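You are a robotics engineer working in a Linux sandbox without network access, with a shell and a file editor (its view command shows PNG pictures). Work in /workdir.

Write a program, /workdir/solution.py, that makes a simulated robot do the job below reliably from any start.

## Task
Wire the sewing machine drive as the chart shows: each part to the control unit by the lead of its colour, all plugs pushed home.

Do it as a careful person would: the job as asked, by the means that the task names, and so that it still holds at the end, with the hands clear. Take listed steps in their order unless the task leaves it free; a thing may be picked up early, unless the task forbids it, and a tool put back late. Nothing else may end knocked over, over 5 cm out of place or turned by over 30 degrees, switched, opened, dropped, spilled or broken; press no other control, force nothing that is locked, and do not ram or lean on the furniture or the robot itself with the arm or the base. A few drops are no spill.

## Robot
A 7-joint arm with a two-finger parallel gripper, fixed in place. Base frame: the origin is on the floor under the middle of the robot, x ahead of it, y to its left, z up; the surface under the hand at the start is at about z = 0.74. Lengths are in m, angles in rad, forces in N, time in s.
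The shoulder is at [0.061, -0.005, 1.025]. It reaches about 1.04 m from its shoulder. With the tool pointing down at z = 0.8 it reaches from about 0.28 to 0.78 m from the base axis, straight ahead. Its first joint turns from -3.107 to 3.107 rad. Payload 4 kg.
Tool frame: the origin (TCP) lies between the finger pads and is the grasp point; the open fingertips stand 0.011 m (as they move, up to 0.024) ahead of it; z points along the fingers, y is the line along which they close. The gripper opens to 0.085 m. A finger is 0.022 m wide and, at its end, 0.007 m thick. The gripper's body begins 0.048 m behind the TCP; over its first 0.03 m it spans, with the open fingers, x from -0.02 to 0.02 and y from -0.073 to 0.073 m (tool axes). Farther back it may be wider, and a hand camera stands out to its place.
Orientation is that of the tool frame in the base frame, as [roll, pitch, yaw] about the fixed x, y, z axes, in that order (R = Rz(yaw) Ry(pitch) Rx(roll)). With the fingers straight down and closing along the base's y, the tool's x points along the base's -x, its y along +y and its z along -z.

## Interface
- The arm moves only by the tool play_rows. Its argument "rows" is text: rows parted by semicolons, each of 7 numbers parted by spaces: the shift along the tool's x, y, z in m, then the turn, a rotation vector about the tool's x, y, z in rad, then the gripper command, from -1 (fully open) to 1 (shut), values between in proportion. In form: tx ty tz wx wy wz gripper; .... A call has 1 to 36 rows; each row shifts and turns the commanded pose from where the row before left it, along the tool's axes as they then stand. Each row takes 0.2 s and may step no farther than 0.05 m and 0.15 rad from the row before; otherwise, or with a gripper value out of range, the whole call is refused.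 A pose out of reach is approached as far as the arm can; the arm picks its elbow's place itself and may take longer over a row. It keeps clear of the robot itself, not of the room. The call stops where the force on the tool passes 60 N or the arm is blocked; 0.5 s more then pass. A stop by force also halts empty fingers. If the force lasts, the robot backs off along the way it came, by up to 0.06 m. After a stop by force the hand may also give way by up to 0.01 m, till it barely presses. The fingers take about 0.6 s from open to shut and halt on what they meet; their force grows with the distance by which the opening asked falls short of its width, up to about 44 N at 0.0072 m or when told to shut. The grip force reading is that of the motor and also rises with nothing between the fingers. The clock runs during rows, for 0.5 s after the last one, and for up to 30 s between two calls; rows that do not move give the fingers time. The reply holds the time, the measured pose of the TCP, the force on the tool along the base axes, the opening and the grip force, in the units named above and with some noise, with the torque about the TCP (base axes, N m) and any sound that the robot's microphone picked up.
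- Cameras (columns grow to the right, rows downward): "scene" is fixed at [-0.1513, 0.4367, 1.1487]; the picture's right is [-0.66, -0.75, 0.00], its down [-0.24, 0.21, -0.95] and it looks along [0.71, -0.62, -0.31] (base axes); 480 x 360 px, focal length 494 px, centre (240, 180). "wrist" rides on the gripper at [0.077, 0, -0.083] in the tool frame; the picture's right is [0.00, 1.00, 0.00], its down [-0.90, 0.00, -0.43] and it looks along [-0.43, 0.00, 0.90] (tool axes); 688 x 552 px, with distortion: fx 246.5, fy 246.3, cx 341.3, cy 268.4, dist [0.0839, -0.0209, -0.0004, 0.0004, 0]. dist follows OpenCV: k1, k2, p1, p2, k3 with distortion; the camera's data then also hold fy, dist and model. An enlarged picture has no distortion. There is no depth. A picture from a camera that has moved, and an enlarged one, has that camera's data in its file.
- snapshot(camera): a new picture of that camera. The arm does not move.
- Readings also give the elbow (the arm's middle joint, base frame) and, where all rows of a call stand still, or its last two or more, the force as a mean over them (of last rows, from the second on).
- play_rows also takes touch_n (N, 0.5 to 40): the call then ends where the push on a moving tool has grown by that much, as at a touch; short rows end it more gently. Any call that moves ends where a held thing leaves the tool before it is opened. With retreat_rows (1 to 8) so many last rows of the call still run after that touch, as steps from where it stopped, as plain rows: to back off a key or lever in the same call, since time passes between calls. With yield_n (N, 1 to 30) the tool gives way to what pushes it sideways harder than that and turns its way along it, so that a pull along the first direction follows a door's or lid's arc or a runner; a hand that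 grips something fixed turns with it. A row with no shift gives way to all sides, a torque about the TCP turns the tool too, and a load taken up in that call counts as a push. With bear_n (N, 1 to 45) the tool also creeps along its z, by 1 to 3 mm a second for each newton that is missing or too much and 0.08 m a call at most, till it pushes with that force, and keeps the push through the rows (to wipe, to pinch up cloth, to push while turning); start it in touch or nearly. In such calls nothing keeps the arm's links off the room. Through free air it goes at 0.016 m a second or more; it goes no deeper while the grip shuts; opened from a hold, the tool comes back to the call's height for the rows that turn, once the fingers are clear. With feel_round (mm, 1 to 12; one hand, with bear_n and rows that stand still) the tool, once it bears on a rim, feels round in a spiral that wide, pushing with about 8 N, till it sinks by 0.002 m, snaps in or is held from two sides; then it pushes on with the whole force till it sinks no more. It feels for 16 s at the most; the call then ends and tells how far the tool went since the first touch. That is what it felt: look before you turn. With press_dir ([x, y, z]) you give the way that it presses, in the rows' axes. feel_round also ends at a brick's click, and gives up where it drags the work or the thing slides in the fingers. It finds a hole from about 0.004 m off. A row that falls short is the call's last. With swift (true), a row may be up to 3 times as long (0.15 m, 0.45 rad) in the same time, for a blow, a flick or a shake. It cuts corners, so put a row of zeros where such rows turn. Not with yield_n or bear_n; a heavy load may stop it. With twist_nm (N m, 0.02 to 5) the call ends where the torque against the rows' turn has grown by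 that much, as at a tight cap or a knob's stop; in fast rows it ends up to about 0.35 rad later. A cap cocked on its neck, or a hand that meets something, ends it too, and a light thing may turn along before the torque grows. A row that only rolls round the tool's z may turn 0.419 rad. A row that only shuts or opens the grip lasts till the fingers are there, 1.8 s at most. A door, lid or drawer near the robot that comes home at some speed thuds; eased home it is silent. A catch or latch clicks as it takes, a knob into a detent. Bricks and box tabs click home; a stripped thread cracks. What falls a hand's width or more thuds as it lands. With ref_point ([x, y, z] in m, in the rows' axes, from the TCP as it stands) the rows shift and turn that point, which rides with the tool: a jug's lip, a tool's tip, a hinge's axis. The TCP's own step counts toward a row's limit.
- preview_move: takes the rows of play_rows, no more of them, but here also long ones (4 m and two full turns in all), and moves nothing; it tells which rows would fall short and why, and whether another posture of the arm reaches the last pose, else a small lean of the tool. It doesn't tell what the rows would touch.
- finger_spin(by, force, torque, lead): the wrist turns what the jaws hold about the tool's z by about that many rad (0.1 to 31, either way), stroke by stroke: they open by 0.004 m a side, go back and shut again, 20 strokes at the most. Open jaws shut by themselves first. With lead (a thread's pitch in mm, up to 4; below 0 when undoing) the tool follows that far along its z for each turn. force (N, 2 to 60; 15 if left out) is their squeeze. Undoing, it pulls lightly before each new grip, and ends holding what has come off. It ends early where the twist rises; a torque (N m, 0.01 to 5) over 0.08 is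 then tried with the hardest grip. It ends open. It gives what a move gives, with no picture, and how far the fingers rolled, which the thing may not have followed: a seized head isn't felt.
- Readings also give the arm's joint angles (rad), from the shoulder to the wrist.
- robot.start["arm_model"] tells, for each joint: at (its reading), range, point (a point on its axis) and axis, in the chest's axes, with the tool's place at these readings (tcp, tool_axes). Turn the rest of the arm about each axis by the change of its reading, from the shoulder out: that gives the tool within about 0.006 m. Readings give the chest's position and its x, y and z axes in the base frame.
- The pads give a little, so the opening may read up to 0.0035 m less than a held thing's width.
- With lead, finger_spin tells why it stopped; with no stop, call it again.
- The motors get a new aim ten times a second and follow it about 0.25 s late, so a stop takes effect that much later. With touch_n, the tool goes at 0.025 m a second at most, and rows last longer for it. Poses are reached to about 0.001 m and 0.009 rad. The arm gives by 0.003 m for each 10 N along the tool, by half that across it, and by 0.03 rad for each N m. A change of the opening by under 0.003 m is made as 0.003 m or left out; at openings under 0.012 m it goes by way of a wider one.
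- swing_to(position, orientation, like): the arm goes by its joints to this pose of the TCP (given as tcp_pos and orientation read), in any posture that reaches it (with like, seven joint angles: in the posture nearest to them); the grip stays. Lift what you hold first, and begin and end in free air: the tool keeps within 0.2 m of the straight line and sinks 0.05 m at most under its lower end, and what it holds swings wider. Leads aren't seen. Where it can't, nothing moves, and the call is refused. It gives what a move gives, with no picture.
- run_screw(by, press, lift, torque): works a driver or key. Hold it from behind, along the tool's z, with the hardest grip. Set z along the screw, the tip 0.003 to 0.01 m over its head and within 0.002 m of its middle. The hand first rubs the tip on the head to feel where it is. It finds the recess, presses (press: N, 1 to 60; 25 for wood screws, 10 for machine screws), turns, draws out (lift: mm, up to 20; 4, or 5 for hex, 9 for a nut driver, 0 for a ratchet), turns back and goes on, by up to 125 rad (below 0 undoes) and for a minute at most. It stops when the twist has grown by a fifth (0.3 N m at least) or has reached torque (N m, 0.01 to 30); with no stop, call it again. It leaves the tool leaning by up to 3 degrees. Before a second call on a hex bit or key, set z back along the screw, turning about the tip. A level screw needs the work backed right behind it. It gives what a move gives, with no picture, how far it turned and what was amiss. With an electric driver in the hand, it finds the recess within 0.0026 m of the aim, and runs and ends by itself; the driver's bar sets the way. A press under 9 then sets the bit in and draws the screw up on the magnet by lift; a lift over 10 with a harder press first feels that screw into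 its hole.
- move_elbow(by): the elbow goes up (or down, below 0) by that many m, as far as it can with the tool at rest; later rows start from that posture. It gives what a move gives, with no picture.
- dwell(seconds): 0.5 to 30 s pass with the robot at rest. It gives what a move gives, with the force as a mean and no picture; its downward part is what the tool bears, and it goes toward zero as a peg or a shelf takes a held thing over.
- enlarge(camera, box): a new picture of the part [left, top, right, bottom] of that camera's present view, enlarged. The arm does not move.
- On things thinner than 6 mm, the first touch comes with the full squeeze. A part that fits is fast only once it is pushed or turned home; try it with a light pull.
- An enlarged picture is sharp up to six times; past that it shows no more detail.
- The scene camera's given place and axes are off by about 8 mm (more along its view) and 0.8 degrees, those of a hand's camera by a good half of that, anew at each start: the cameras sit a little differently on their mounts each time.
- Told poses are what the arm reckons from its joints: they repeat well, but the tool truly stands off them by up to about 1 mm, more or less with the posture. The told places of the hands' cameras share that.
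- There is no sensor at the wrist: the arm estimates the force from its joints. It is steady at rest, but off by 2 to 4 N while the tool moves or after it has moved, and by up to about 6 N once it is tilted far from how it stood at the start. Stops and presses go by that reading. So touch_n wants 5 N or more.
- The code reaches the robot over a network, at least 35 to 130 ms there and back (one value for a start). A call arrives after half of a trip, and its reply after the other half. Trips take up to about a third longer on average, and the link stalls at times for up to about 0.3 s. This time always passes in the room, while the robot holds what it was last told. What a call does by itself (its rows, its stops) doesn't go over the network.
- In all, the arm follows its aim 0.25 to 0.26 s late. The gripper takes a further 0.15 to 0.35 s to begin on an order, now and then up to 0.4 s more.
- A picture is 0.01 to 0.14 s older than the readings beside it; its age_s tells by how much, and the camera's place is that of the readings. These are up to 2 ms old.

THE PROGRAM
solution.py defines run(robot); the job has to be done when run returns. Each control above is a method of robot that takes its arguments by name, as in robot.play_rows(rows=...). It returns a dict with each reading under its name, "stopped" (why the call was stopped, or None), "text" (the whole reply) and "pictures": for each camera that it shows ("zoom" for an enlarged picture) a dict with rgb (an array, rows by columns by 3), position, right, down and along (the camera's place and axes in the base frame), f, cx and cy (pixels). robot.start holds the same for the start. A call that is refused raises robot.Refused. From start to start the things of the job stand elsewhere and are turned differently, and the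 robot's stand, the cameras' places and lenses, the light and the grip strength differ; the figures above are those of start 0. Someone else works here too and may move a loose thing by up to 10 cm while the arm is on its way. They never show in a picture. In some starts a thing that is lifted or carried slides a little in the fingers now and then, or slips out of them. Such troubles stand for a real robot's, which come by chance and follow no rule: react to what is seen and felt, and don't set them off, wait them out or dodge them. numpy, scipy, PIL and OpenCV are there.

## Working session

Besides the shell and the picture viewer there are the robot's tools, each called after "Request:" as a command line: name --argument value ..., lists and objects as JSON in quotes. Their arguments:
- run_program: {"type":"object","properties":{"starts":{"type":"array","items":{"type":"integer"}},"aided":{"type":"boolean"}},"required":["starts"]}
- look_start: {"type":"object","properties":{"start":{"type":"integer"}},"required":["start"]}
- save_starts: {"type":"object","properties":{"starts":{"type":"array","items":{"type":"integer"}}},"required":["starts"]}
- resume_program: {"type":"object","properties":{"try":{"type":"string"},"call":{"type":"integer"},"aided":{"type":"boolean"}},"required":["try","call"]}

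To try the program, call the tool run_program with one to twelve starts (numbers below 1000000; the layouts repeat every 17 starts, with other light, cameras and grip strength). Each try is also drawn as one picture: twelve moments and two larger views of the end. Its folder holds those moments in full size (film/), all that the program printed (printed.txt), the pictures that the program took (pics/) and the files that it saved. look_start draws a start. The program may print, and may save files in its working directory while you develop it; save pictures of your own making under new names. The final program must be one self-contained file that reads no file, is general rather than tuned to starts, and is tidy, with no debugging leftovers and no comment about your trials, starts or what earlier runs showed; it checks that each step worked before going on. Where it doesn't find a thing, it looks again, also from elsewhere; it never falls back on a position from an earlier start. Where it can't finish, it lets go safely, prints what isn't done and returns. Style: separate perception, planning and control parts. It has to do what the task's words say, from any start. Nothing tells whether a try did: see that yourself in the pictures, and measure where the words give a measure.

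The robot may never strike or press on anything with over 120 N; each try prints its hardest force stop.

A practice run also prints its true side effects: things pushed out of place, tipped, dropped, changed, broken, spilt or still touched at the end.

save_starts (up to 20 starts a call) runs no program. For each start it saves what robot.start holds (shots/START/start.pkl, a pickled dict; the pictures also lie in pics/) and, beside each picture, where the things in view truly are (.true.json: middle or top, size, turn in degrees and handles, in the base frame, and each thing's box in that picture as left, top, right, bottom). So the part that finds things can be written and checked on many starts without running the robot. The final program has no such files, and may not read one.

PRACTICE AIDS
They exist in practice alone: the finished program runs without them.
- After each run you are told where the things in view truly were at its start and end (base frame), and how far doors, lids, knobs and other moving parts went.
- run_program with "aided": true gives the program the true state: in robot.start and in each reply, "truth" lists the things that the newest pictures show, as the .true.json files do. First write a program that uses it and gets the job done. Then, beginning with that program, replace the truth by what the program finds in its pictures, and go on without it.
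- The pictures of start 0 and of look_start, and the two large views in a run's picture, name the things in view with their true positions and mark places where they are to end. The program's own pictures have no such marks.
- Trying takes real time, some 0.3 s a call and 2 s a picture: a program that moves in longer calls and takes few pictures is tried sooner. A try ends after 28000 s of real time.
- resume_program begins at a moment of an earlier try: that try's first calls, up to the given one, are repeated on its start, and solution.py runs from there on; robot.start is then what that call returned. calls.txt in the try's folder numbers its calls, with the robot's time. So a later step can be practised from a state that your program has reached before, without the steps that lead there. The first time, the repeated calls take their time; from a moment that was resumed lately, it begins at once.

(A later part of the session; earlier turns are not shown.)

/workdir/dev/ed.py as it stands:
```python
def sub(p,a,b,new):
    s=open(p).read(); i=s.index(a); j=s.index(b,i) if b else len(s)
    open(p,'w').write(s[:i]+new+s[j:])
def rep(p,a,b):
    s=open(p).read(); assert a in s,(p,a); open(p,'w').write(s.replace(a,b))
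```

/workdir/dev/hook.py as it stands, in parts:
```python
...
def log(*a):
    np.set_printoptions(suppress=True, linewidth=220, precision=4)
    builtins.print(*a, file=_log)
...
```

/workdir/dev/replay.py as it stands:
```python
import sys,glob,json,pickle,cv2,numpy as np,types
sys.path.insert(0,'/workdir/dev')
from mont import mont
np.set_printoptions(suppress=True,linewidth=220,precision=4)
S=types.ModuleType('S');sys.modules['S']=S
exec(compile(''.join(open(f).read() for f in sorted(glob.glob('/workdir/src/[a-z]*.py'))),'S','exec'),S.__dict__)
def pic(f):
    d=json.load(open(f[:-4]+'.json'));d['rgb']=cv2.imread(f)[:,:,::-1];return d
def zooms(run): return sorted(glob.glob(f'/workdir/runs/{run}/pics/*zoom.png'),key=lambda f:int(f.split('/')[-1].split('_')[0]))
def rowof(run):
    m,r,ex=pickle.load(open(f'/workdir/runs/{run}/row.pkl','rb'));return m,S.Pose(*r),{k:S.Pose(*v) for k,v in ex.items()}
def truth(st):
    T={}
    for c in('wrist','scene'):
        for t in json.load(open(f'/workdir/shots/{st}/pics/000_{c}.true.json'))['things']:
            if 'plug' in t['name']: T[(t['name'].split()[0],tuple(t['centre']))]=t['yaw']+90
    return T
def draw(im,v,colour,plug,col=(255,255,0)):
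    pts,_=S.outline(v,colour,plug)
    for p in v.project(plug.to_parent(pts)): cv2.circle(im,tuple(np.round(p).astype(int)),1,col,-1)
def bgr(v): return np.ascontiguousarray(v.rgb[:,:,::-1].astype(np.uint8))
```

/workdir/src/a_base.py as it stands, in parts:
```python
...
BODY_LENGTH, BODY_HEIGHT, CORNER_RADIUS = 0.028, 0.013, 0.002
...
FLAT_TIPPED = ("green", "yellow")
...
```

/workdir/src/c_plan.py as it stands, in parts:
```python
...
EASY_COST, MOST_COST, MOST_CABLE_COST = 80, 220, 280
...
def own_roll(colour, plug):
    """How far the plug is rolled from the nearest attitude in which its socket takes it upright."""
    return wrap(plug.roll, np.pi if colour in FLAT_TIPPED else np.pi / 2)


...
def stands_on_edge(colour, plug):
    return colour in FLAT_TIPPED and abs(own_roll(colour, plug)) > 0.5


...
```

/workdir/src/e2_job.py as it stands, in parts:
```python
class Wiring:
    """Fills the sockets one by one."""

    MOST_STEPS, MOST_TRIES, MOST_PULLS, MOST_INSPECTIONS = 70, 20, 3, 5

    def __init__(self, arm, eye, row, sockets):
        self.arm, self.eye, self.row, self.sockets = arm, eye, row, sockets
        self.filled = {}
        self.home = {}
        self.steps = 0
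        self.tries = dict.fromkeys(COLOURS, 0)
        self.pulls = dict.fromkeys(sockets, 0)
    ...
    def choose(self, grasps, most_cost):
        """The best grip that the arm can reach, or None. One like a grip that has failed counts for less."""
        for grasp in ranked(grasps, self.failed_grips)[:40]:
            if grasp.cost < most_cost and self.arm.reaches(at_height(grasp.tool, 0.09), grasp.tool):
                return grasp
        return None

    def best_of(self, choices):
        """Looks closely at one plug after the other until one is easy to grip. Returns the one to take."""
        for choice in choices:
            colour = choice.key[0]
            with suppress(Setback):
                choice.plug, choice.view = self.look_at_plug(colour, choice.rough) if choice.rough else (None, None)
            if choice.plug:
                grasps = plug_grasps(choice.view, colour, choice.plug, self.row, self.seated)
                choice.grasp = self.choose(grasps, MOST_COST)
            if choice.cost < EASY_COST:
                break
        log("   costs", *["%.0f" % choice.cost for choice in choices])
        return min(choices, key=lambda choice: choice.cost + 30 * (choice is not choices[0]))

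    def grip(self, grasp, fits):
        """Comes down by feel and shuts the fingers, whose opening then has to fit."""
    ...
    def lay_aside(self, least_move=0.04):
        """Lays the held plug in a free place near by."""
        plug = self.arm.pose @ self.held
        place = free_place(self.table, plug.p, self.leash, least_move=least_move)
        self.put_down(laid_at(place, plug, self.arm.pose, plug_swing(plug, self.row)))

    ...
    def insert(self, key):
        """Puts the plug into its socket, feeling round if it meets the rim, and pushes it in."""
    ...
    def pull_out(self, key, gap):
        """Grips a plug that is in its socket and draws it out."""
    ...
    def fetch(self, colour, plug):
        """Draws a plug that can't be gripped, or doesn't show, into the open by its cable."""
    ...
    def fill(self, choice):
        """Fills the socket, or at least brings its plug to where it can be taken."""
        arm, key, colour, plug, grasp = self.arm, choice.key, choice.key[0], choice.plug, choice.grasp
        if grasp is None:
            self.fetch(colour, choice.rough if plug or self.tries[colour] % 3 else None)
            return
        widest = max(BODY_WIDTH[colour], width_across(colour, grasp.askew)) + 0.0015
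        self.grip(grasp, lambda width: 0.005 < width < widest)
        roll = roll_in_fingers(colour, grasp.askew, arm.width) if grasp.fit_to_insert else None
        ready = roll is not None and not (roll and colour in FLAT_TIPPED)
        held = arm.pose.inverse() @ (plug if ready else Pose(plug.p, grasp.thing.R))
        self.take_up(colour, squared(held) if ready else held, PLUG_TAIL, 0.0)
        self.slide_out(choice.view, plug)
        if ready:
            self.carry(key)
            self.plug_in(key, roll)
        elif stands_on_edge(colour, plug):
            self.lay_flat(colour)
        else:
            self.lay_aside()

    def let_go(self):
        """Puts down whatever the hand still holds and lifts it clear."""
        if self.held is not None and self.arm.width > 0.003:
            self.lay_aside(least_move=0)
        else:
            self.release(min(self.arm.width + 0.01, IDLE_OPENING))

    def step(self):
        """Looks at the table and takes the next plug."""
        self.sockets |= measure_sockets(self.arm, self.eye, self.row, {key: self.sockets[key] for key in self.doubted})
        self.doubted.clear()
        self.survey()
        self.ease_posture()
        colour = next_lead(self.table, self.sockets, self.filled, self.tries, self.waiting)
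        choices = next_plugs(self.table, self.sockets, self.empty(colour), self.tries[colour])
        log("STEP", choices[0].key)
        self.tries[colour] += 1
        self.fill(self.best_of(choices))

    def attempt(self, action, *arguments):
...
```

```bash
cd /workdir && cmp solution.py dev/final_046.py && echo same && cat src/c_plan.py
```

```text
same


# --------------------------------------------------------------------------------------------
# Planning: where the hand may be and where it looks from
#
# The row's frame lies on the table under the middle of the control unit's face.
# --------------------------------------------------------------------------------------------

LEAN, MOST_WINDING = np.radians([15, 165])
IN_HAND = Pose(np.array([-0.002, 0.0, 0.021]), tool_axes(0, LEAN).T)
PUSHING_TILTS = np.radians([(50, 0), (38, 0), (30, -14), (30, 14), (20, 0)])
CALIBRATION_VIEWS = [(0, 20, 0, 0.27), (-35, 20, 0, 0.25), (-20, 30, 15, 0.21), (0, 5, 25, 0.24),
                     (0, 33, 0, 0.22), (0, 5, -25, 0.24), (20, 30, -15, 0.21), (35, 20, 0, 0.25)]


def hand_points(opening):
    """Corners of the fingers, the gripper's body and the camera, in the tool's frame."""
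    half = opening / 2
    boxes = [(-0.011, 0.011, half + 0.007, 0.024), (-0.011, 0.011, half + 0.013, 0.008),
             (-0.012, 0.012, half + 0.027, -0.02), (-0.02, 0.02, half + 0.045, -0.048),
             (-0.02, 0.02, 0.073, -0.07), (-0.055, -0.033, 0.015, -0.085), (0.069, 0.097, 0.016, -0.085),
             (-0.038, 0.038, 0.038, -0.10), (-0.04, 0.08, 0.048, -0.14), (-0.045, 0.045, 0.045, -0.22)]
    return np.array([[x, side * y, z] for back, front, y, z in boxes for x in (back, front) for side in (-1, 1)])


def room_to_devices(tool, opening, row):
    """How far the hand stays in front of the devices, whose upper parts stand back."""
    depth, _, height = row.to_local(tool.to_parent(hand_points(opening))).T
    return np.min(np.interp(height, [0.095, 0.1, 0.15, 0.16, 0.28, 0.29], [0, 0.012, 0.012, 0.022, 0.022, 1]) - depth)


def meets_plugs(tool, opening, seated):
    """Whether the fingers or their knuckles would touch one of the plugs in the sockets."""
    spine = np.arange(-0.035, 0.02, 0.006)[:, None] * [1, 0, 0]
    x, y, z = tool.to_local(np.reshape([plug.to_parent(spine) for plug in seated], (-1, 3))).T
    reach = opening / 2 + np.interp(-z, [-0.024, -0.008, 0.02, 0.048], [0.007, 0.013, 0.027, 0.045])
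    return np.any((np.abs(x) < 0.021) & (np.abs(y) < reach + 0.009) & (z < 0.033))


def viewpoint(target, axes, distance, above_fingers=0.0):
    """The tool pose that puts the target at this distance, so many rad above the picture's middle."""
    sight = CAMERA_AXES @ [0, -np.sin(above_fingers), np.cos(above_fingers)]
    return Pose(target - axes @ (CAMERA_PLACE + distance * sight), axes)


def seated_pose(socket):
    return Pose(socket.to_parent([-BODY_LENGTH / 2, 0, 0]), socket.R)


def socket_viewpoint(socket):
    """Close to the pose in which the hand will hold the plug there, so that both share their errors."""
    return (seated_pose(socket) @ IN_HAND.inverse()).shifted(socket.R @ [-0.02, 0, 0.02])


def inserting_pose(colour, socket, held):
    """The tool pose that has the held plug home. A round tip lets the hand roll to reach a far socket."""
    rolls = [0] if colour in FLAT_TIPPED else np.radians([0, 6, -6, 12, -12, 18, -18])
    tools = [seated_pose(socket).rolled(roll) @ held.inverse() for roll in rolls]
    return min(tools, key=lambda tool: np.linalg.norm(out_of_reach(tool, 0.03)))


def pushing_pose(socket, gap, lean, roll):
    """The pose with the front corners of the fingers just behind a plug that stands out by the gap."""
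    axes = tool_axes(socket.heading, lean, roll)
    return Pose(socket.to_parent([-gap - BODY_LENGTH - 0.003, 0, 0]) - axes @ [-0.011, 0, 0.021], axes)


def at_height(tool, height):
    """The pose, raised so that the tool stands at least this high above the table."""
    return tool.shifted(UP * max(0, TABLE_Z + height - tool.p[2]))


def off_table(tool, opening):
    """The pose, drawn back along the fingers until they clear the table."""
    lacking = max(0, TABLE_Z + 0.001 - tool.to_parent(hand_points(opening))[:, 2].min())
    return tool.shifted(tool.R[:, 2] * lacking / tool.R[2, 2])


def survey_viewpoint(row, side):
    tool = viewpoint(row.to_parent([-0.17, side, 0]), tool_axes(row.heading), 0.34, 0.3)
    return kept_clear(tool, IDLE_OPENING, row, 0.02)


def out_of_reach(tool, margin=0.0):
    """The level shift that would bring the wrist within the arm's reach."""
    wrist = tool.to_parent([0, 0, -HAND_LENGTH])
    outward = wrist[:2] - SHOULDER
    limits = np.add(WRIST_REACH, [margin, -margin])
    nearest, farthest = np.sqrt(np.maximum(limits ** 2 - (wrist[2] - SHOULDER_Z) ** 2, 0))
    radius = np.linalg.norm(outward)
    return np.append(outward * (np.clip(radius, nearest, farthest) / radius - 1), 0)


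def overwound(tool):
    """Whether the wrist is so near the end of its range that the next move might have to turn it right round."""
    return abs(winding(heading_and_tilt(tool)[0], tool.p)) > MOST_WINDING


def kept_clear(tool, opening, row, margin):
    """The pose, drawn within the arm's reach and back from the devices."""
    tool = tool.shifted(out_of_reach(tool, margin))
    return tool.shifted(row.R[:, 0] * min(0, room_to_devices(tool, opening, row) - margin))


def clear_route(start, waypoints, opening, row):
    """The way through the waypoints, with a margin to all limits that narrows only at its ends."""
    poses = [start]
    for waypoint in waypoints:
        poses += steps_between(poses[-1], waypoint, 0.03)
    margins = [min(0.02, *(0.3 * np.linalg.norm(pose.p - end.p) for end in (start, poses[-1]))) for pose in poses]
    return [kept_clear(pose, opening, row, margin) for pose, margin in zip(poses[1:-1], margins[1:])] + poses[-1:]


def close_viewpoints(thing, lean, above_fingers, opening, row):
    """Poses to look at a thing on the table from, best first: those with the hand headed like it."""
    across = np.copysign(np.pi / 2, wrap(thing.heading - row.heading))
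    choices = []
    for rank, heading in enumerate((thing.heading, row.heading + across, row.heading - across, row.heading)):
        wanted = viewpoint(thing.p, tool_axes(heading, lean), 0.195, above_fingers)
        tool = kept_clear(wanted, opening, row, 0.008)
        choices.append((np.linalg.norm(tool.p - wanted.p) + 0.025 * rank + overwound(tool), tool))
    return [tool for _, tool in sorted(choices, key=lambda choice: choice[0])]


@dataclass
class Leash:
    """A cable that is fast at the anchor and spans no more than this to its tail, a point in the tool's frame."""
    anchor: np.ndarray
    tail: np.ndarray
    span: float

    def limit(self, route):
        """The route, lowered or drawn in wherever the cable wouldn't reach."""
        span = max(self.span, np.linalg.norm((route[-1].to_parent(self.tail) - self.anchor)[:2]) + 0.004)
        leashed = []
        for tool in route:
            reach = tool.to_parent(self.tail) - self.anchor
            flat = min(np.linalg.norm(reach[:2]), span - 0.004)
            rise = min(reach[2], np.sqrt(span ** 2 - flat ** 2))
            leashed.append(tool.shifted(np.append(reach[:2] * flat / np.linalg.norm(reach[:2]), rise) - reach))
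        return leashed


# --------------------------------------------------------------------------------------------
# Planning: grips, and what to do next
# --------------------------------------------------------------------------------------------

EASY_COST, MOST_COST, MOST_CABLE_COST = 80, 220, 280


@dataclass
class Grasp:
    thing: Pose
    tool: Pose
    opening: float
    cost: float = 0.0
    fit_to_insert: bool = True
    askew: float = 0.0


@dataclass
class Choice:
    """A socket, the loose plug meant for it as the survey has it, and what a close look has added."""
    key: tuple
    rough: Pose = None
    plug: Pose = None
    view: View = None
    grasp: Grasp = None

    @property
    def cost(self):
        return self.grasp.cost if self.grasp else MOST_COST


def obstruction(view, colour, plug=None):
    """How much each pixel is in the fingers' way: plugs more than cables, and most what lies on this plug."""
    layer = np.max(list(view.leads.values()), 0)
    size = int(0.009 * view.focal / (view.camera.p[2] - TABLE_Z))
    own = np.zeros(layer.shape, np.uint8)
    if plug is not None:
        tip = CORNERS * [TIP_LENGTH[colour] / 2, 0.006, 0.005] + [(BODY_LENGTH + TIP_LENGTH[colour]) / 2, 0, 0]
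        for part in (*plug_surface(colour), tip):
            pixels = view.project(plug.to_parent(part * [1, 1.15, 1]))
            cv2.fillConvexPoly(own, cv2.convexHull(pixels.astype(np.int32)), 1)
    layer = layer * (1 - own)
    thick = cv2.morphologyEx(layer, cv2.MORPH_OPEN, disc(size))
    thick = cv2.dilate(thick, np.ones((size // 3, size // 3), np.uint8)) * layer
    foreign = np.max([view.leads[other] for other in HUES if other != colour], 0)
    return layer + 4 * thick, 4 * foreign * own


def grasps_at(thing, width, axes, cost, view, obstacles, row, seated, fit_to_insert=False, askew=0.0, most_rise=0.0048):
    """The grips with these axes that are deep enough and free of the devices, priced by what lies under them."""
    deepest = Pose(thing.p - axes @ IN_HAND.p, axes)
    foot = level_pose(thing.p, thing.heading)
    beside, on_top = obstacles
    for gap, surcharge in ((0.005, 0), (0.0028, 10)):
        opening = width + 2 * gap
        tool = off_table(deepest, opening)
        if (tool.p[2] - deepest.p[2] < most_rise and room_to_devices(tool, opening, row) > 0.002
                and not meets_plugs(tool, opening, seated) and not out_of_reach(tool).any() and not overwound(tool)):
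            strips = [(beside, sorted((side * (width / 2 + 0.001), side * (opening / 2 + 0.008)))) for side in (-1, 1)]
            clutter = sum(view.sample(level_grid(foot, (-0.013, 0.0135), sides, thing.p[2] - TABLE_Z), layer).sum()
                          for layer, sides in strips + [(on_top, (-width / 2, width / 2))])
            yield Grasp(thing, tool, opening, cost + surcharge + clutter, fit_to_insert, askew)


def own_roll(colour, plug):
    """How far the plug is rolled from the nearest attitude in which its socket takes it upright."""
    return wrap(plug.roll, np.pi if colour in FLAT_TIPPED else np.pi / 2)


def width_across(colour, roll):
    return BODY_WIDTH[colour] * abs(np.cos(roll)) + BODY_HEIGHT * abs(np.sin(roll))


def plug_grasps(view, colour, plug, row, seated):
    """Ways to grip the plug. Only some of them let the hand put it into a socket."""
    pitch = np.clip(-np.arcsin(plug.R[2, 0]), -0.25, 0.25)
    obstacles = obstruction(view, colour, plug)
    grasps = []
    for about, lean, roll in product((0, np.pi), (LEAN, 0), np.radians([0, -11, 11, -22, 22])):
        axes = tool_axes(plug.heading + about, lean - pitch * np.cos(about), roll * np.cos(about))
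        askew = own_roll(colour, plug.rolled(-roll))
        twisted = abs(askew) * (colour in FLAT_TIPPED)
        for shift in np.array([0, -3, -6, -9, -13, -17, 5, 10, 15]) / 1000:
            direct = about == 0 and lean == LEAN and -0.01 < shift <= 0 and twisted < 0.8
            cost = 1500 * abs(shift) + 100 * abs(roll) + (60 * ramp(twisted, 0.2, 0.6) if direct else 110 + 5 * about)
            spot = level_pose(plug.p + shift * plug.R[:, 0], plug.heading).rolled(roll)
            width = width_across(colour, askew)
            grasps += grasps_at(spot, width, axes, cost, view, obstacles, row, seated, direct, askew,
                                0.002 if abs(shift) > 0.014 else 0.0048)
    return grasps


def roll_in_fingers(colour, askew, width):
    """The plug's roll against the pads, which may or may not have squared it. None if the width fits neither."""
    rolls = (0, askew) if abs(askew) > 0.3 else (0,)
    return next((roll for roll in rolls if -0.002 < width - width_across(colour, roll) < 0.0012), None)


def squared(held):
    """A plug's pose in the tool's frame once the pads have centred it and lined it up, without its roll."""
    x, _, z = IN_HAND.R.T @ held.R[:, 0]
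    return Pose(held.p * [1, 0, 1], IN_HAND.R @ turn([0, -np.arctan2(z, x), 0]))


def ranked(grasps, failed):
    """The grips, cheapest first. A grip costs more for each like it that has failed."""
    def failures(grasp):
        return sum(np.linalg.norm(grasp.tool.p - tool.p) < 0.005
                   and np.linalg.norm(turn_between(grasp.tool.R, tool.R)) < 0.15 for tool in failed)

    priced = [replace(grasp, cost=grasp.cost + 100 * failures(grasp)) for grasp in grasps]
    return sorted(priced, key=lambda grasp: grasp.cost)


def stands_on_edge(colour, plug):
    return colour in FLAT_TIPPED and abs(own_roll(colour, plug)) > 0.5


def way_out(view, plug):
    """How far to slide the plug along itself before lifting it, so that no cable rides up on it."""
    layer = np.max(list(view.leads.values()), 0)

    def crossed(along):
        return all(view.sample(level_grid(level_pose(plug.p, plug.heading), along, sides, 0.01), layer).sum() > 8
                   for sides in ((-0.015, -0.011), (0.011, 0.015)))

    return -0.03 if crossed((0.01, 0.03)) else 0.04 if crossed((-0.045, -0.012)) else 0.0


def cable_tilts(spot):
    """The ways to hold the fingers astride a cable, and what each costs."""
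    return [(tool_axes(spot.heading + about, lean), 5 * about + 100 * lean)
            for about in (0, np.pi) for lean in (0, LEAN, 2 * LEAN)]


def cable_hold(survey, course, along, failed):
    """A place to grip the cable, about so far along its course and headed back, and how far along it is."""
    def cost(item):
        spot, length = item
        return abs(length - along) + 0.1 * sum(np.linalg.norm((spot.p - pose.p)[:2]) < 0.03 for pose in failed)

    spots = [(spot.reversed(), index * survey.STRIDE) for index, spot in enumerate(course)
             if survey.row.to_local(spot.p)[0] > survey.edge + 0.03 and index * survey.STRIDE < CABLE_LENGTH - 0.15]
    for spot, length in sorted(spots, key=cost):
        tools = [Pose(spot.p + 0.023 * UP, axes) for axes, _ in cable_tilts(spot)]
        if any(room_to_devices(tool, 0.018, survey.row) > 0.006 for tool in tools):
            return spot, length
    raise Setback("no free stretch of the lead is in sight")


def second_viewpoint(tool, spot, opening, row):
    """A pose beside the first, across the cable, from which its height shows."""
    sides = [kept_clear(tool.shifted(side * spot.R[:, 1]), opening, row, 0.008) for side in (0.05, -0.05)]
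    return max(sides, key=lambda side: abs((side.p - tool.p) @ spot.R[:, 1]))


def cable_grasps(views, colour, around, row, seated):
    """Ways to grip the cable near a place, and in line with it. A raised cable is taken deeper in the fingers."""
    obstacles = obstruction(views[0], colour)
    grasps = []
    for spot in filter(None, (at_cable_height(views, colour, spot) for spot in cable_spots(views[0], colour, around))):
        along, across, _ = np.abs(around.to_local(spot.p))
        astray = 1000 * along + 3000 * across + 40 * abs(wrap(spot.heading - around.heading))
        spot = spot.shifted(-UP * min(0.007, spot.p[2] - TABLE_Z - CABLE_WIDTH / 2))
        for axes, cost in cable_tilts(spot):
            grasps += grasps_at(spot, CABLE_WIDTH + 0.003, axes, cost + astray, views[0], obstacles, row, seated,
                                most_rise=0.01)
    return grasps


def free_place(survey, start, leash, trail=0.0, least_move=0.04, least_span=0.0):
    """Where to take a plug from the start, or its cable so far ahead of it, for the plug to lie with room around it.

    A long trail comes to lie in a bow, and the rest of its lead needs room to the table's edge. A lead
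    that no socket holds needs more, as it could slide off as a whole.
    """
    away = survey.grid - np.append(start[:2], survey.grid[0, 0, 2])
    distance = np.linalg.norm(away, axis=2) + 1e-6
    move = distance - np.interp(trail, [0, 0.1, 0.3], [0, 0.1, 0.18])
    lying = survey.grid - away * (1 - np.maximum(move, 0) / distance)[..., None]
    depth = survey.row.to_local(lying)[..., 0]
    hand_depth, hand_side, _ = np.moveaxis(survey.row.to_local(survey.grid), -1, 0)
    excesses = [(6, 0.035 - survey.room(lying)), (3, least_move - move),
                (3, depth + 0.1), (3, survey.edge + 0.1 - depth), (3, np.abs(hand_side) - 0.36),
                (10, hand_depth + 0.09), (10, survey.edge + 0.04 + min(0.1, trail / 2) - hand_depth)]
    if leash is None:
        excesses += [(4, survey.edge + 0.15 - depth)]
    else:
        span = np.linalg.norm(survey.grid - leash.anchor, axis=2)
        excesses += [(20, span - leash.span + (0.01 if trail else 0.05)), (5, least_span - span)]
    cost = move + sum(weight * np.maximum(excess, 0) for weight, excess in excesses)
    return np.append(survey.grid.reshape(-1, 3)[cost.argmin(), :2], TABLE_Z + BODY_HEIGHT / 2)


def cable_swing(hold, place, end, trail, leash, row):
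    """How far to turn a cable that is put down: a short trail points back, a long one along the row."""
    way, along_row = end - place, row.R[:, 1]
    if trail > 0.14:
        way = along_row * ((way if leash is None else place - leash.anchor) @ along_row)
    return np.clip(wrap(np.arctan2(way[1], way[0]) - hold.heading), -1.2, 1.2)


def plug_swing(plug, row):
    """How far to turn a plug that is put down, so that it doesn't point away from the row."""
    off = wrap(plug.heading - row.heading)
    return np.clip(np.clip(off, -1.5, 1.5) - off, -1.2, 1.2)


def righting_swing(place, leash, row, earlier):
    """How far to turn a plug that its cable holds on edge. A level bend in the cable rolls it flat.

    It is turned towards its anchor first, and after some tries the other way.
    """
    beside = (place - (leash.anchor if leash else row.p)) @ row.R[:, 1]
    return -np.copysign(1.8, beside) * (-1) ** ((earlier + 2) // 4)


def laid_at(place, thing, tool, swing):
    """The held thing's pose at the place, turned by the swing as far as the wrist allows."""
    wound = winding(heading_and_tilt(tool)[0], place)
    return level_pose(place, thing.heading + np.clip(wound + swing, -MOST_WINDING, MOST_WINDING) - wound)


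def covering(sockets, colour, plugs):
    """How badly this lead, once it is wired, will lie on or between these plugs."""
    first, second = (socket for key, socket in sockets.items() if key[0] == colour)
    ends = np.array([first.to_parent([-0.038, 0, 0]), second.to_parent([-0.038, 0, 0])])
    depth = np.sqrt(CABLE_LENGTH ** 2 - np.sum((ends[1] - ends[0]) ** 2)) / 2.1
    share = np.linspace(0, 1, 60)[:, None]
    loop = (ends[0] + share * (ends[1] - ends[0]) - 4 * depth * share * (1 - share) * first.R[:, 0])[:, :2]
    loop = np.vstack([first.p[:2], loop, second.p[:2]]).astype(np.float32)
    inside = np.array([cv2.pointPolygonTest(loop, plug.p[:2].tolist(), True) for plug in plugs])
    to_sockets = np.array([np.linalg.norm((ends - plug.p)[:, :2], axis=1).min() for plug in plugs])
    return (np.sum(1 - ramp(np.abs(inside), 0.02, 0.06)) + np.sum(1 - ramp(to_sockets, 0.05, 0.09))
            + (len(set(inside > 0)) == 2) + 0.1 * np.sum(inside > 0))


def next_lead(survey, sockets, filled, tries, waiting):
    """The lead to work on: one that is half done, else the first in the order with the least tangling."""
    empty = {colour: sum(key[0] == colour and key not in filled for key in sockets) for colour in waiting}
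    harm = {(early, late): covering(sockets, early, survey.plugs[late]) + 1.5 * (late in survey.over[early])
            + 6 * (empty[late] < empty[early]) + 1.5 * max(0, tries[early] - tries[late] - 3)
            for early, late in permutations(waiting, 2)}
    order = min(permutations(waiting), key=lambda order: sum(harm[pair] for pair in combinations(order, 2)))
    log("   order", *order, {c: o for c, o in survey.over.items() if o})
    return order[0]


def next_plugs(survey, sockets, empty, tries):
    """The choices of a lead's loose plug and empty socket, in the order in which to consider them.

    The inner plug goes first, unless the outer one could then be pushed off the table. The plugs
    keep their left and right, and so the cable keeps its own bend. A lead that lies under another
    gets no second choice: it is better drawn out than plugged in from there.
    """
    row = survey.row
    plugs = sorted(survey.plugs[empty[0][0]], key=lambda plug: -row.to_local(plug.p)[0])
    if not plugs:
        return [Choice(empty[0])]
    if len(plugs) == 1:
        return [Choice(min(empty, key=lambda key: np.linalg.norm(sockets[key].p - plugs[0].p)), plugs[0])]
    if (int(row.to_local(plugs[1].p)[0] < survey.edge + 0.105) + tries // 2) % 2:
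        plugs.reverse()
    choices = [Choice(max(empty, key=lambda key: -plug.to_local(other.p)[1] * row.to_local(sockets[key].p)[1]), plug)
               for plug, other in permutations(plugs)]
    return choices[:1] if survey.over[empty[0][0]] else choices
```

```bash
cd /workdir && ls -d */ | head -30; ls tries 2>/dev/null | tail -30; cat dev/mkx.py; cat dev/x11.py; cat dev/b.sh; cat dev/ed.py; grep -n "def loose_end" -A32 src/b3_plugs.py
```

```text
__pycache__/
dev/
pics/
runs/
shots/
src/
src_025/
src_027/
src_034/
src_038/
src_039/
src_041/
src_044/
src_046/
src_exp/
start0/
# mkx.py RUN FILE : builds solution.py = sources + hook + saved sockets of RUN + FILE
import sys,pickle,subprocess,numpy as np
run,f=sys.argv[1:3]
m,r,ex=pickle.load(open(f'/workdir/runs/{run}/row.pkl','rb'))
L=lambda a:'np.array(%r)'%(np.asarray(a).tolist(),)
lens=pickle.load(open('/workdir/shots/%s/start.pkl'%(int(run.split('start')[1]) if int(run.split('start')[1])<37 else 0),'rb'))['pictures']['wrist']
s='\nMOUNT=%s\nROW=Pose(%s,%s)\nSOCKETS={%s}\n'%(L(m),L(r[0]),L(r[1]),','.join('%r:Pose(%s,%s)'%(k,L(v[0]),L(v[1])) for k,v in ex.items()))
s+='''
def setup(robot):
    arm=Arm(robot); eye=Eye(arm); eye.mount=MOUNT
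    if "wrist" not in robot.start.get("pictures",{}):
        robot.start.setdefault("pictures",{})["wrist"]=dict(f=%r,cx=%r,cy=%r,rgb=np.zeros((552,688,3)))
    arm.opening = 0.0 if arm.reading["grip_force"]>15 else arm.width
    return arm,eye,Wiring(arm,eye,ROW,SOCKETS)
'''%(float(lens['f']),float(lens['cx']),float(lens['cy']))
open('/tmp/_x.py','w').write(s+' '.join('%s;'%a for a in sys.argv[3:])+'\n')
subprocess.run(['/workdir/build.sh','dev/hook.py','/tmp/_x.py',f])
def run(robot):
    arm, eye, w = setup(robot)
    robot.start.update({k: v for k, v in pickle.loads(START).items() if k not in robot.start})
    for key in SOCKETS:
        if key not in OPEN:
            w.filled[key] = SOCKETS[key]; w.home[key] = 0.0003
    while w.waiting and w.steps < STEPS:
        w.attempt(w.step); w.steps += 1
    print(w.steps, "steps; open:", [k for k in SOCKETS if k not in w.home])

START=b"\x80\x04\x95q\x03\x00\x00\x00\x00\x00\x00}\x94\x8c\tarm_model\x94}\x94(\x8c\x02at\x94]\x94(G?\xe5\x90W\xd1x-8G?\xcf\x1e\x8e`\x80sXG\xbf\xb6\xb2k\xf8v\x9e\xc3G?\xf6m\xfaC\xfe\\\x92G?\x96\xe0L\x05\x92\x108G?\xf7\xeb\xb9\x8c~($G@\x03\x0b\xe0\xde\xd2\x88\xcee\x8c\x05range\x94]\x94(]\x94(G\xc0\x08oD\x91)\x88\x90G@\x08oD\x91)\x88\x90e]\x94(G\xc0\x01\x97\xc6\xfb\xd2s\xd6G@\x01\x97\xc6\xfb\xd2s\xd6e]\x94(G\xc0\x08oD\x91)\x88\x90G@\x08oD\x91)\x88\x90e]\x94(G?\xa1\xdf\xb98\x9bR\x00G@\x04>\xef^\xc8\x0cte]\x94(G\xc0\x08oD\x91)\x88\x90G@\x08oD\x91)\x88\x90e]\x94(G\xc0\x00V\x19\x11H\xfd\xa0G@\x00V\x19\x11H\xfd\xa0e]\x94(G\xc0\x08oD\x91)\x88\x90G@\x08oD\x91)\x88\x90ee\x8c\x05point\x94]\x94(]\x94(G?\xae\xb8Q\xeb\x85\x1e\xb8G\x00\x00\x00\x00\x00\x00\x00\x00G\xbf\xc0oiDg8\x1de]\x94(G?\xb0:\xfb~\x90\xff\x97G\xbfq4\x04\xeaJ\x8c\x15G\x00\x00\x00\x00\x00\x00\x00\x00e]\x94(G?\xbb]\xccc\xf1A G?\x96\xf0\x06\x8d\xb8\xba\xc7G?\xca#9\xc0\xeb\xed\xfae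]\x94(G?\xc20U2a|\x1cG?\xae\r\xed(\x8c\xe7\x04G?\xda$\xdd/\x1a\x9f\xbee]\x94(G?\xd2q\xdei\xadB\xc4G?\xcau%F\n\xa6LG?\xd9-w1\x8f\xc5\x05e]\x94(G?\xd7S\xf7\xce\xd9\x16\x87G?\xd1\xe6\x9a\xd4,<\x9fG?\xd8\xafO\r\x84M\x01e]\x94(G?\xd7X\xe2\x19e+\xd4G?\xd1\xeb\x85\x1e\xb8Q\xecG?\xcb\xed\xfaC\xfe\\\x92ee\x8c\x04axis\x94]\x94(]\x94(G\x00\x00\x00\x00\x00\x00\x00\x00G\x00\x00\x00\x00\x00\x00\x00\x00G?\xf0\x00\x00\x00\x00\x00\x00e]\x94(G\xbf\xe3\xf8\xa0\x90-\xe0\rG?\xe9\x01:\x92\xa3\x05SG\x00\x00\x00\x00\x00\x00\x00\x00e]\x94(G\xbf\xc8\x13\xa9*0U2G\xbf\xc3=\x07\xc8K]\xccG\xbf\xef\x0f'\xbb/\xecWe]\x94(G\xbf\xe6\t\xd4\x95\x18*\x99G?\xe70\xbe\r\xed(\x8dG?\x95\xcf\xaa\xcd\x9e\x83\xe4e]\x94(G\xbf\xe7\x19\xce\x07_o\xd2G\xbf\xe6\x05\xbc\x01\xa3n/G?\xb2\xbd<6\x114\x05e]\x94(G\xbf\xe6\x15L\x98_\x06\xf7G?\xe7(\x8c\xe7\x03\xaf\xb8G\xbfPbM\xd2\xf1\xa9\xfce]\x94(G\xbfdz\xe1G\xae\x14{G\xbfPbM\xd2\xf1\xa9\xfcG?\xf0\x00\x00\x00\x00\x00\x00ee\x8c\x06slides\x94]\x94(\x89\x89\x89\x89\x89\x89\x89e\x8c\x03tcp\x94]\x94(G?\xd7_o\xd2\x1f\xf2\xe5G?\xd1\xee\xcb\xfb\x15\xb5tG?\xb3\x81\xd7\xdb\xf4\x87\xfde\x8c\ttool_axes\x94]\x94(]\x94(G\xbf\xf0\x00\x00\x00\x00\x00\x00G\xbfM}\xbfH\x7f\xcb\x92G\xbfdz\xe1G\xae\x14{e]\x94(G\xbfM}\xbfH\x7f\xcb\x92G?\xf0\x00\x00\x00\x00\x00\x00G?PbM\xd2\xf1\xa9\xfce]\x94(G?dz\xe1G\xae\x14{G?PbM\xd2\xf1\xa9\xfcG\xbf\xf0\x00\x00\x00\x00\x00\x00eeus."
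#!/bin/bash
# compact briefs
for r in "$@"; do python /workdir/dev/brief.py $r | sed -E 's/STOP\(changed[^)]*\)/S/g; s/STOP\(it sank[^)]*\)[^)]*\)/sank/g; s/slide \S+/sl/; s/(green|blue|yellow|white|red)-/\U&/; s/GREEN-/g/;s/BLUE-/b/;s/YELLOW-/y/;s/WHITE-/w/;s/RED-/r/; s/cable trail (\S+) beyond (\S+) height (\S+)/C(\1,\2,h\3)/; s/^(m[0-9]+) p([0-9]+)/\1p\2/' | cut -c1-230 | tr '\n' ';'; echo; done
def sub(p,a,b,new):
    s=open(p).read(); i=s.index(a); j=s.index(b,i) if b else len(s)
    open(p,'w').write(s[:i]+new+s[j:])
def rep(p,a,b):
    s=open(p).read(); assert a in s,(p,a); open(p,'w').write(s.replace(a,b))
403:    def loose_end(self, colour, anchor):
404-        """The course of a lead whose loose plug doesn't show, from where it vanishes, and the length hidden."""
405-        if anchor is not None:
406-            course = self.trace(colour, cable_start(anchor))
407-        elif self.pieces[colour]:
408-            points = self.grid[cv2.erode(max(self.pieces[colour], key=np.sum).astype(np.uint8), disc(3)) > 0]
409-            course = self.trace(colour, level_pose(points[len(points) // 2], 0), np.pi)
410-            course = self.trace(colour, course[-1].reversed())
411-        else:
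412-            return [], 0.0
413-        hidden = CABLE_LENGTH + BODY_LENGTH - len(course) * self.STRIDE
414-        return [pose.reversed() for pose in course[::-1]], hidden / (2 if anchor is None else 1)
```

```bash
cd /workdir && ls runs/047_start113 runs/047_start113/film; grep -c . runs/047_start113/calls.txt; cat runs/047_start113/printed.txt | head -40; cat dev/edgeview.py; sed -n 330,402p src/b3_plugs.py
```

```text
runs/047_start113:
calls.txt
film
film.png
pics
printed.txt
row.pkl
solution.py

runs/047_start113/film:
00_0s.png
01_53s.png
02_99s.png
03_194s.png
04_351s.png
05_576s.png
06_854s.png
07_1081s.png
08_1361s.png
09_1781s.png
10_2210s.png
11_2658s.png
1372
Setback: something is in the fingers' way
Setback: something is in the fingers' way
Setback: the plug isn't in the fingers as it should be
Setback: the fingers closed to 0.0 mm
Setback: stopped in row 9: the force on the tool changed by as much as was asked
Setback: something is in the fingers' way
Setback: the plug isn't in the fingers as it should be
Not home: green at the part
# log brief and montage (mid survey view, close view from above) of an on-edge experiment
from replay import *
import re
run=sys.argv[1]; fs=zooms(run); L=open(f'/workdir/runs/{run}/log.txt').read().split('\n'); off=len(fs)-sum('[pic' in l for l in L)
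idx=[];pic=0
for l in L:
    m=re.search(r'\[pic (\d+)',l)
    if m: pic=int(m[1])+off; continue
    if l.startswith('STEP'): idx.append(pic); print()
    elif re.match(r'\s+(measure|width|stretch|put|SETB|low|cable|RESULT|UNH|hairpin)',l): print(re.sub(r'\[0\.\d+ [^\]]*\]','',re.sub(' +',' ',l))[:60],end=';')
T=[]
for i in idx[:4]:
    ms=cv2.resize(cv2.imread(f'/workdir/runs/{run}/map%02d.png'%len(T)),(650,200))
    T.append(np.hstack([ms]+[cv2.resize(cv2.imread(fs[min(j,len(fs)-1)]),(250,200)) for j in (i+1,i+2)]))
cv2.imwrite('/workdir/dev/m1.png',np.vstack(T))
        distances = [np.where(view.shows(self.grid), np.linalg.norm(self.grid - view.camera.p, axis=2), np.inf)
                     for view in views]
        nearest, seen = np.argmin(distances, 0), np.isfinite(np.min(distances, 0))

        def stitch(layers):
            return seen & (np.choose(nearest, [v.sample(self.grid, layer) for v, layer in zip(views, layers)]) > 0.5)

        self.bare = stitch([view.bare for view in views])
        self.leads = {colour: stitch([view.leads[colour] for view in views]) for colour in COLOURS}
        self.edge = self.DEPTHS[0] + 0.001 * np.argmax(self.bare.sum(1) > 0.5 * np.maximum(seen.sum(1), 200))
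        self.on_table = row.to_local(self.grid)[..., 0] > self.edge + 0.008
        self.plugs = {colour: self._plugs(views, colour, filled) for colour in COLOURS}
        self.pieces = {colour: self._pieces(colour) for colour in COLOURS}
        self.over = {colour: self._lying_over(colour) for colour in COLOURS}

    def _plugs(self, views, colour, filled):
        seated = [seated_pose(socket) for (name, _), socket in filled.items() if name == colour]
        grid = level_grid(self.row, (self.edge + (0.004 if colour == "white" else -0.02), 0.0), self.SIDES)
        found = []
        for view in views if len(seated) < 2 else []:
            for likeness, rough in spot_plugs(view, colour, grid, 4):
                if likeness < 1.05 or is_seated(view, rough, seated):
                    continue
                if view.shows(rough.to_parent(CORNERS * [0.025, 0.01, 0.007])).all():
                    plug, support = fit_plug([view], colour, rough, [0.01, 0.01, 0.0003, 0.03, 0.03, 0.3])
                    found.append((likeness + support, plug))
        plugs = []
        for rating, plug in sorted(found, key=lambda item: -item[0]):
            if rating > 1.45 and all(np.linalg.norm(plug.p - other.p) > 0.012 for other in plugs):
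                plugs.append(level_pose(plug.p, plug.heading))
        return plugs[:2 - len(seated)]

    def _pieces(self, colour):
        """The stretches of a lead that show on the table, without fringes and specks."""
        solid = cv2.morphologyEx((self.leads[colour] & self.on_table).astype(np.uint8), cv2.MORPH_OPEN, disc(3))
        count, parts, stats, _ = cv2.connectedComponentsWithStats(solid)
        return [parts == part for part in range(1, count) if np.hypot(*stats[part, 2:4]) > 28]

    def _lying_over(self, colour):
        """The colours of the leads that cross on top of this one, and so cut it in two."""
        between = sum(cv2.dilate(piece.astype(np.uint8), disc(17)) for piece in self.pieces[colour]) > 1
        return {other for other in COLOURS
                if other != colour and sum((between & piece).sum() for piece in self.pieces[other]) > 6}

    def pixels(self, points):
        """The map's column and row at these points."""
        return (self.row.to_local(points)[..., 1::-1] - [self.SIDES[0], self.DEPTHS[0]]) * 1000

    def room(self, points):
        """How far the bare table reaches round these points."""
        reach = cv2.distanceTransform(self.bare.astype(np.uint8), cv2.DIST_L2, 5)
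        return read_pixels(reach, self.pixels(points)) / 1000

    def trace(self, colour, start, spread=0.4):
        """Poses a stride apart along a lead from the start on, straight through crossings, as far as it shows.

        A raised cable jumps where two views meet, so each view in turn is used for all that it shows.
        """
        across = self.row.heading + np.pi / 2
        headings = across - start.heading + np.arange(-spread, spread + 0.1, 0.2)
        ways = []
        for view in sorted(self.views, key=lambda view: np.linalg.norm(view.camera.p - start.p))[:2]:
            shown = view.shows(self.grid)
            layers = {name: np.where(shown, view.sample(self.grid, view.leads[name]), layer) * self.on_table
                      for name, layer in self.leads.items()}
            worth = gaussian_filter(np.maximum(layers[colour], 0.5 * sum(layers.values())), 1.2) - 0.5
            worth[[0, -1]] = worth[:, [0, -1]] = -1
            origin = self.pixels(view.on_plane(view.project(start.p), self.grid[0, 0], UP))
            ways.append(follow_line(worth, origin, headings, self.STRIDE * 1000, CABLE_LENGTH / self.STRIDE))
        way = ways[1] if len(ways[1]) > len(ways[0]) + 5 else ways[0]
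        return [level_pose(self.grid[0, 0] + self.row.R @ [line, column, 0] / 1000, across - heading)
                for column, line, heading in way]
```

```bash
cd /workdir && cat > /tmp/fix.py <<'EOF'
import sys; sys.path.insert(0,'/workdir/dev')
from ed import rep
p='/workdir/src/e2_job.py'
rep(p,"self.fetch(colour, choice.rough if plug or self.tries[colour] % 3 else None)","self.fetch(colour, choice.rough if self.tries[colour] % 3 else None)")
rep(p,"choice.grasp = self.choose(grasps, MOST_COST)","choice.grasp = self.choose(grasps, MOST_COST + 10 * max(0, self.tries[colour] - 4))")
rep(p,"elif stands_on_edge(colour, plug):","elif stands_on_edge(colour, plug, arm.width):")
rep(p,'''        """Looks closely at one plug after the other until one is easy to grip. Returns the one to take."""''',
'''        """Looks closely at one plug after the other until one is easy to grip. Returns the one to take.

        The longer a lead gives trouble, the more cramped a grip is accepted.
        """''')
p='/workdir/src/c_plan.py'
rep(p,'''def stands_on_edge(colour, plug):
    return colour in FLAT_TIPPED and abs(own_roll(colour, plug)) > 0.5
''','''def stands_on_edge(colour, plug, width):
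    """Whether a plug with a flat tip was seen on edge, or is that narrow in the fingers."""
    return colour in FLAT_TIPPED and (abs(own_roll(colour, plug)) > 0.5 or abs(width - BODY_HEIGHT) < 0.001)
''')
EOF
python /tmp/fix.py; diff -r src src_046; grep -n "BODY_WIDTH =\|BODY_HEIGHT\b.*=\|FLAT_TIPPED =" src/a_base.py
```

```text
diff -r src/c_plan.py src_046/c_plan.py
258,260c258,259
< def stands_on_edge(colour, plug, width):
<     """Whether a plug with a flat tip was seen on edge, or is that narrow in the fingers."""
<     return colour in FLAT_TIPPED and (abs(own_roll(colour, plug)) > 0.5 or abs(width - BODY_HEIGHT) < 0.001)
---
> def stands_on_edge(colour, plug):
>     return colour in FLAT_TIPPED and abs(own_roll(colour, plug)) > 0.5
diff -r src/e2_job.py src_046/e2_job.py
163,166c163
<         """Looks closely at one plug after the other until one is easy to grip. Returns the one to take.
< 
<         The longer a lead gives trouble, the more cramped a grip is accepted.
<         """
---
>         """Looks closely at one plug after the other until one is easy to grip. Returns the one to take."""
173c170
<                 choice.grasp = self.choose(grasps, MOST_COST + 10 * max(0, self.tries[colour] - 4))
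---
>                 choice.grasp = self.choose(grasps, MOST_COST)
380c377
<             self.fetch(colour, choice.rough if self.tries[colour] % 3 else None)
---
>             self.fetch(colour, choice.rough if plug or self.tries[colour] % 3 else None)
392c389
<         elif stands_on_edge(colour, plug, arm.width):
---
>         elif stands_on_edge(colour, plug):
34:BODY_LENGTH, BODY_HEIGHT, CORNER_RADIUS = 0.028, 0.013, 0.002
35:BODY_WIDTH = {"green": 0.016, "blue": 0.013, "yellow": 0.016, "white": 0.013, "red": 0.013}
36:FLAT_TIPPED = ("green", "yellow")
```

View /workdir/runs/047_start113/film/11_2658s.png

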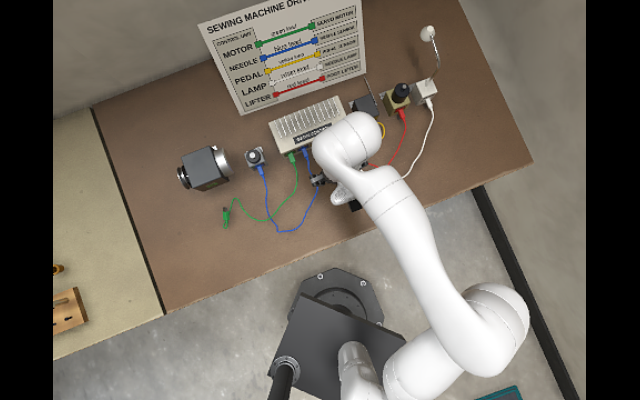

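```bash
cd /workdir && cat > /tmp/fix.py <<'EOF'
import sys; sys.path.insert(0,'/workdir/dev')
from ed import rep
p='/workdir/src/e2_job.py'
rep(p,"MOST_STEPS, MOST_TRIES, MOST_PULLS, MOST_INSPECTIONS = 70, 20, 3, 5","MOST_STEPS, MOST_TRIES, MOST_RIGHTINGS, MOST_PULLS, MOST_INSPECTIONS = 100, 28, 8, 3, 5")
rep(p,'''    def let_go(self):''','''    def untwist(self, colour):
        """Takes the lead's other plug out again, so that the twist that keeps a plug on edge can run out."""
        self.rightings[colour] = 0
        for key in [key for key in self.filled if key[0] == colour and self.pulls[key] < self.MOST_PULLS]:
            log("   UNTWIST")
            self.pull_out(key, self.home.pop(key, 0.0))
            self.lay_aside()

    def let_go(self):''')
rep(p,'''        self.fill(self.best_of(choices))
''','''        if self.rightings[colour] < self.MOST_RIGHTINGS:
            self.fill(self.best_of(choices))
        else:
            self.untwist(colour)
''')
EOF
python /tmp/fix.py
sed 's/    while w.waiting and w.steps < STEPS:/    w.rightings[OPEN[0][0]] = RIGHT\n    while w.waiting and w.steps < STEPS:/' dev/x11.py > dev/x12.py
python dev/mkx.py 047_start113 dev/x12.py "OPEN=[('green','part')]" "STEPS=10" "RIGHT=8"; sed -n 1228,1238p runs/047_start113/calls.txt | cut -c1-150
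```

```text
1228 2379.5 s play_rows
1229 2379.6 s enlarge
1230 2382.7 s play_rows
1231 2382.8 s enlarge
1232 2385.5 s play_rows
1233 2385.6 s enlarge
1234 2386.5 s preview_move
1235 2391.1 s play_rows
1236 2391.2 s enlarge
1237 2391.3 s preview_move
1238 2393.5 s play_rows
```

Request:
resume_program --try "047_start113" --call 1233

```text
start 113: the program ran to its end; ended at 2596 s after 102 calls; force stops 0; side effects: none; picture: runs/051_start113/film.png
truly, at the start (base frame, m): green lead middle [0.679, -0.014, 0.743]; green plug middle [0.601, 0.104, 0.747], turned 24.0 degrees; green plug middle [0.64, 0.121, 0.746], turned 26.0 degrees; blue lead middle [0.531, 0.177, 0.743]; blue plug middle [0.407, 0.198, 0.746], turned 72.0 degrees; blue plug middle [0.422, 0.241, 0.746], turned 72.0 degrees; yellow lead middle [0.359, 0.335, 0.743]; yellow plug middle [0.484, 0.268, 0.746], turned -108.0 degrees; yellow plug middle [0.499, 0.312, 0.746], turned -108.0 degrees; white lead middle [0.381, 0.504, 0.743]; white plug middle [0.474, 0.41, 0.746], turned -141.0 degrees; white plug middle [0.502, 0.428, 0.746], turned -145.0 degrees; red lead middle [0.668, 0.149, 0.743]; red plug middle [0.565, 0.243, 0.746], turned 38.0 degrees; red plug middle [0.601, 0.271, 0.746], turned 38.0 degrees
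truly, at the end (base frame, m): green lead middle [0.393, 0.465, 0.774]; green plug middle [0.357, 0.576, 0.782], turned 136.0 degrees; green plug middle [0.535, 0.399, 0.782], turned -46.0 degrees; blue lead middle [0.407, 0.353, 0.759]; blue plug middle [0.463, 0.471, 0.782], turned -45.0 degrees; blue plug middle [0.565, 0.37, 0.782], turned -45.0 degrees; yellow lead middle [0.654, 0.237, 0.766]; yellow plug middle [0.718, 0.216, 0.782], turned -45.0 degrees; yellow plug middle [0.594, 0.34, 0.782], turned -44.0 degrees; white lead middle [0.658, 0.117, 0.76]; white plug middle [0.851, 0.081, 0.782], turned -47.0 degrees; white plug middle [0.623, 0.309, 0.782], turned -44.0 degrees; red lead middle [0.634, 0.138, 0.759]; red plug middle [0.787, 0.144, 0.782], turned -47.0 degrees; red plug middle [0.652, 0.279, 0.781], turned -45.0 degrees
3 steps; open: []
```

```bash
cd /workdir && dev/b.sh 051_start113; cd dev; python edgeview.py 051_start113
```

```text
== 051_start113;m0p3 gp UNTWIST g0 put;m1p6 gu g0 F31s 0.2 |;m2p14 gp g35 STOP(it sank and bears again, or is) feel F40s 0.0 |;

 width 16.0; put down at [-100. 12. 6.] 0 roll 0;
 measure green   [ 1.5 -0.5 -1.3]; width 16.0; RESULT ('green', 'unit') 0.2;
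 measure green   [-28.1 -0.4 -75.1]; width 16.8; RESULT ('green', 'part') 0.0;
```

View /workdir/dev/m1.png

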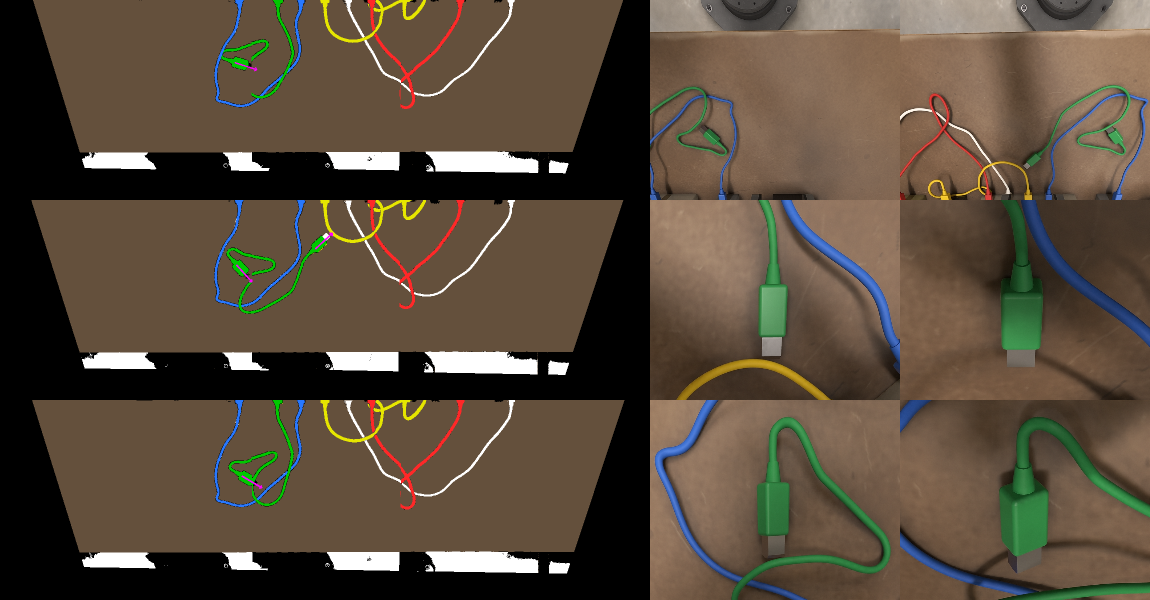

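```bash
cd /workdir && cat > /tmp/fix.py <<'EOF'
import sys; sys.path.insert(0,'/workdir/dev')
from ed import rep, sub
p='/workdir/src/e2_job.py'
rep(p,"MOST_STEPS, MOST_TRIES, MOST_RIGHTINGS, MOST_PULLS, MOST_INSPECTIONS = 100, 28, 8, 3, 5","MOST_STEPS, MOST_TRIES, MOST_PULLS, MOST_INSPECTIONS = 90, 32, 3, 5")
sub(p,"    def untwist(self, colour):","    def let_go(self):","")
rep(p,'''        if self.rightings[colour] < self.MOST_RIGHTINGS:
            self.fill(self.best_of(choices))
        else:
            self.untwist(colour)
''','''        self.fill(self.best_of(choices))
''')
EOF
python /tmp/fix.py; diff -r src src_046 | grep -c '^<'; ls runs/047_start115; sed -n 772,786p runs/047_start115/calls.txt | cut -c1-100;  python dev/mkx.py 047_start115 dev/x11.py "OPEN=[('yellow','unit')]" "STEPS=14"; cp solution.py /tmp/exp115.py; cat runs/047_start115/printed.txt | head
```

```text
11
calls.txt
film
film.png
pics
printed.txt
row.pkl
solution.py
772 1439.5 s play_rows
773 1454.8 s play_rows
774 1456.4 s play_rows
775 1457.5 s play_rows
776 1458.5 s play_rows
777 1463.3 s play_rows
778 1468.6 s play_rows
779 1468.7 s enlarge
780 1471.8 s play_rows
781 1471.9 s enlarge
782 1475.2 s play_rows
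783 1475.3 s enlarge
784 1476.6 s preview_move
785 1482.5 s play_rows
786 1482.5 s enlarge
Setback: no free stretch of the lead is in sight
Setback: no free stretch of the lead is in sight
Setback: no way to grip the cable
Setback: no way to grip the cable
Setback: no way to grip the cable
Setback: no way to grip the cable
Setback: no way to grip the cable
Setback: no way to grip the cable
Setback: no way to grip the cable
Setback: no way to grip the cable
```

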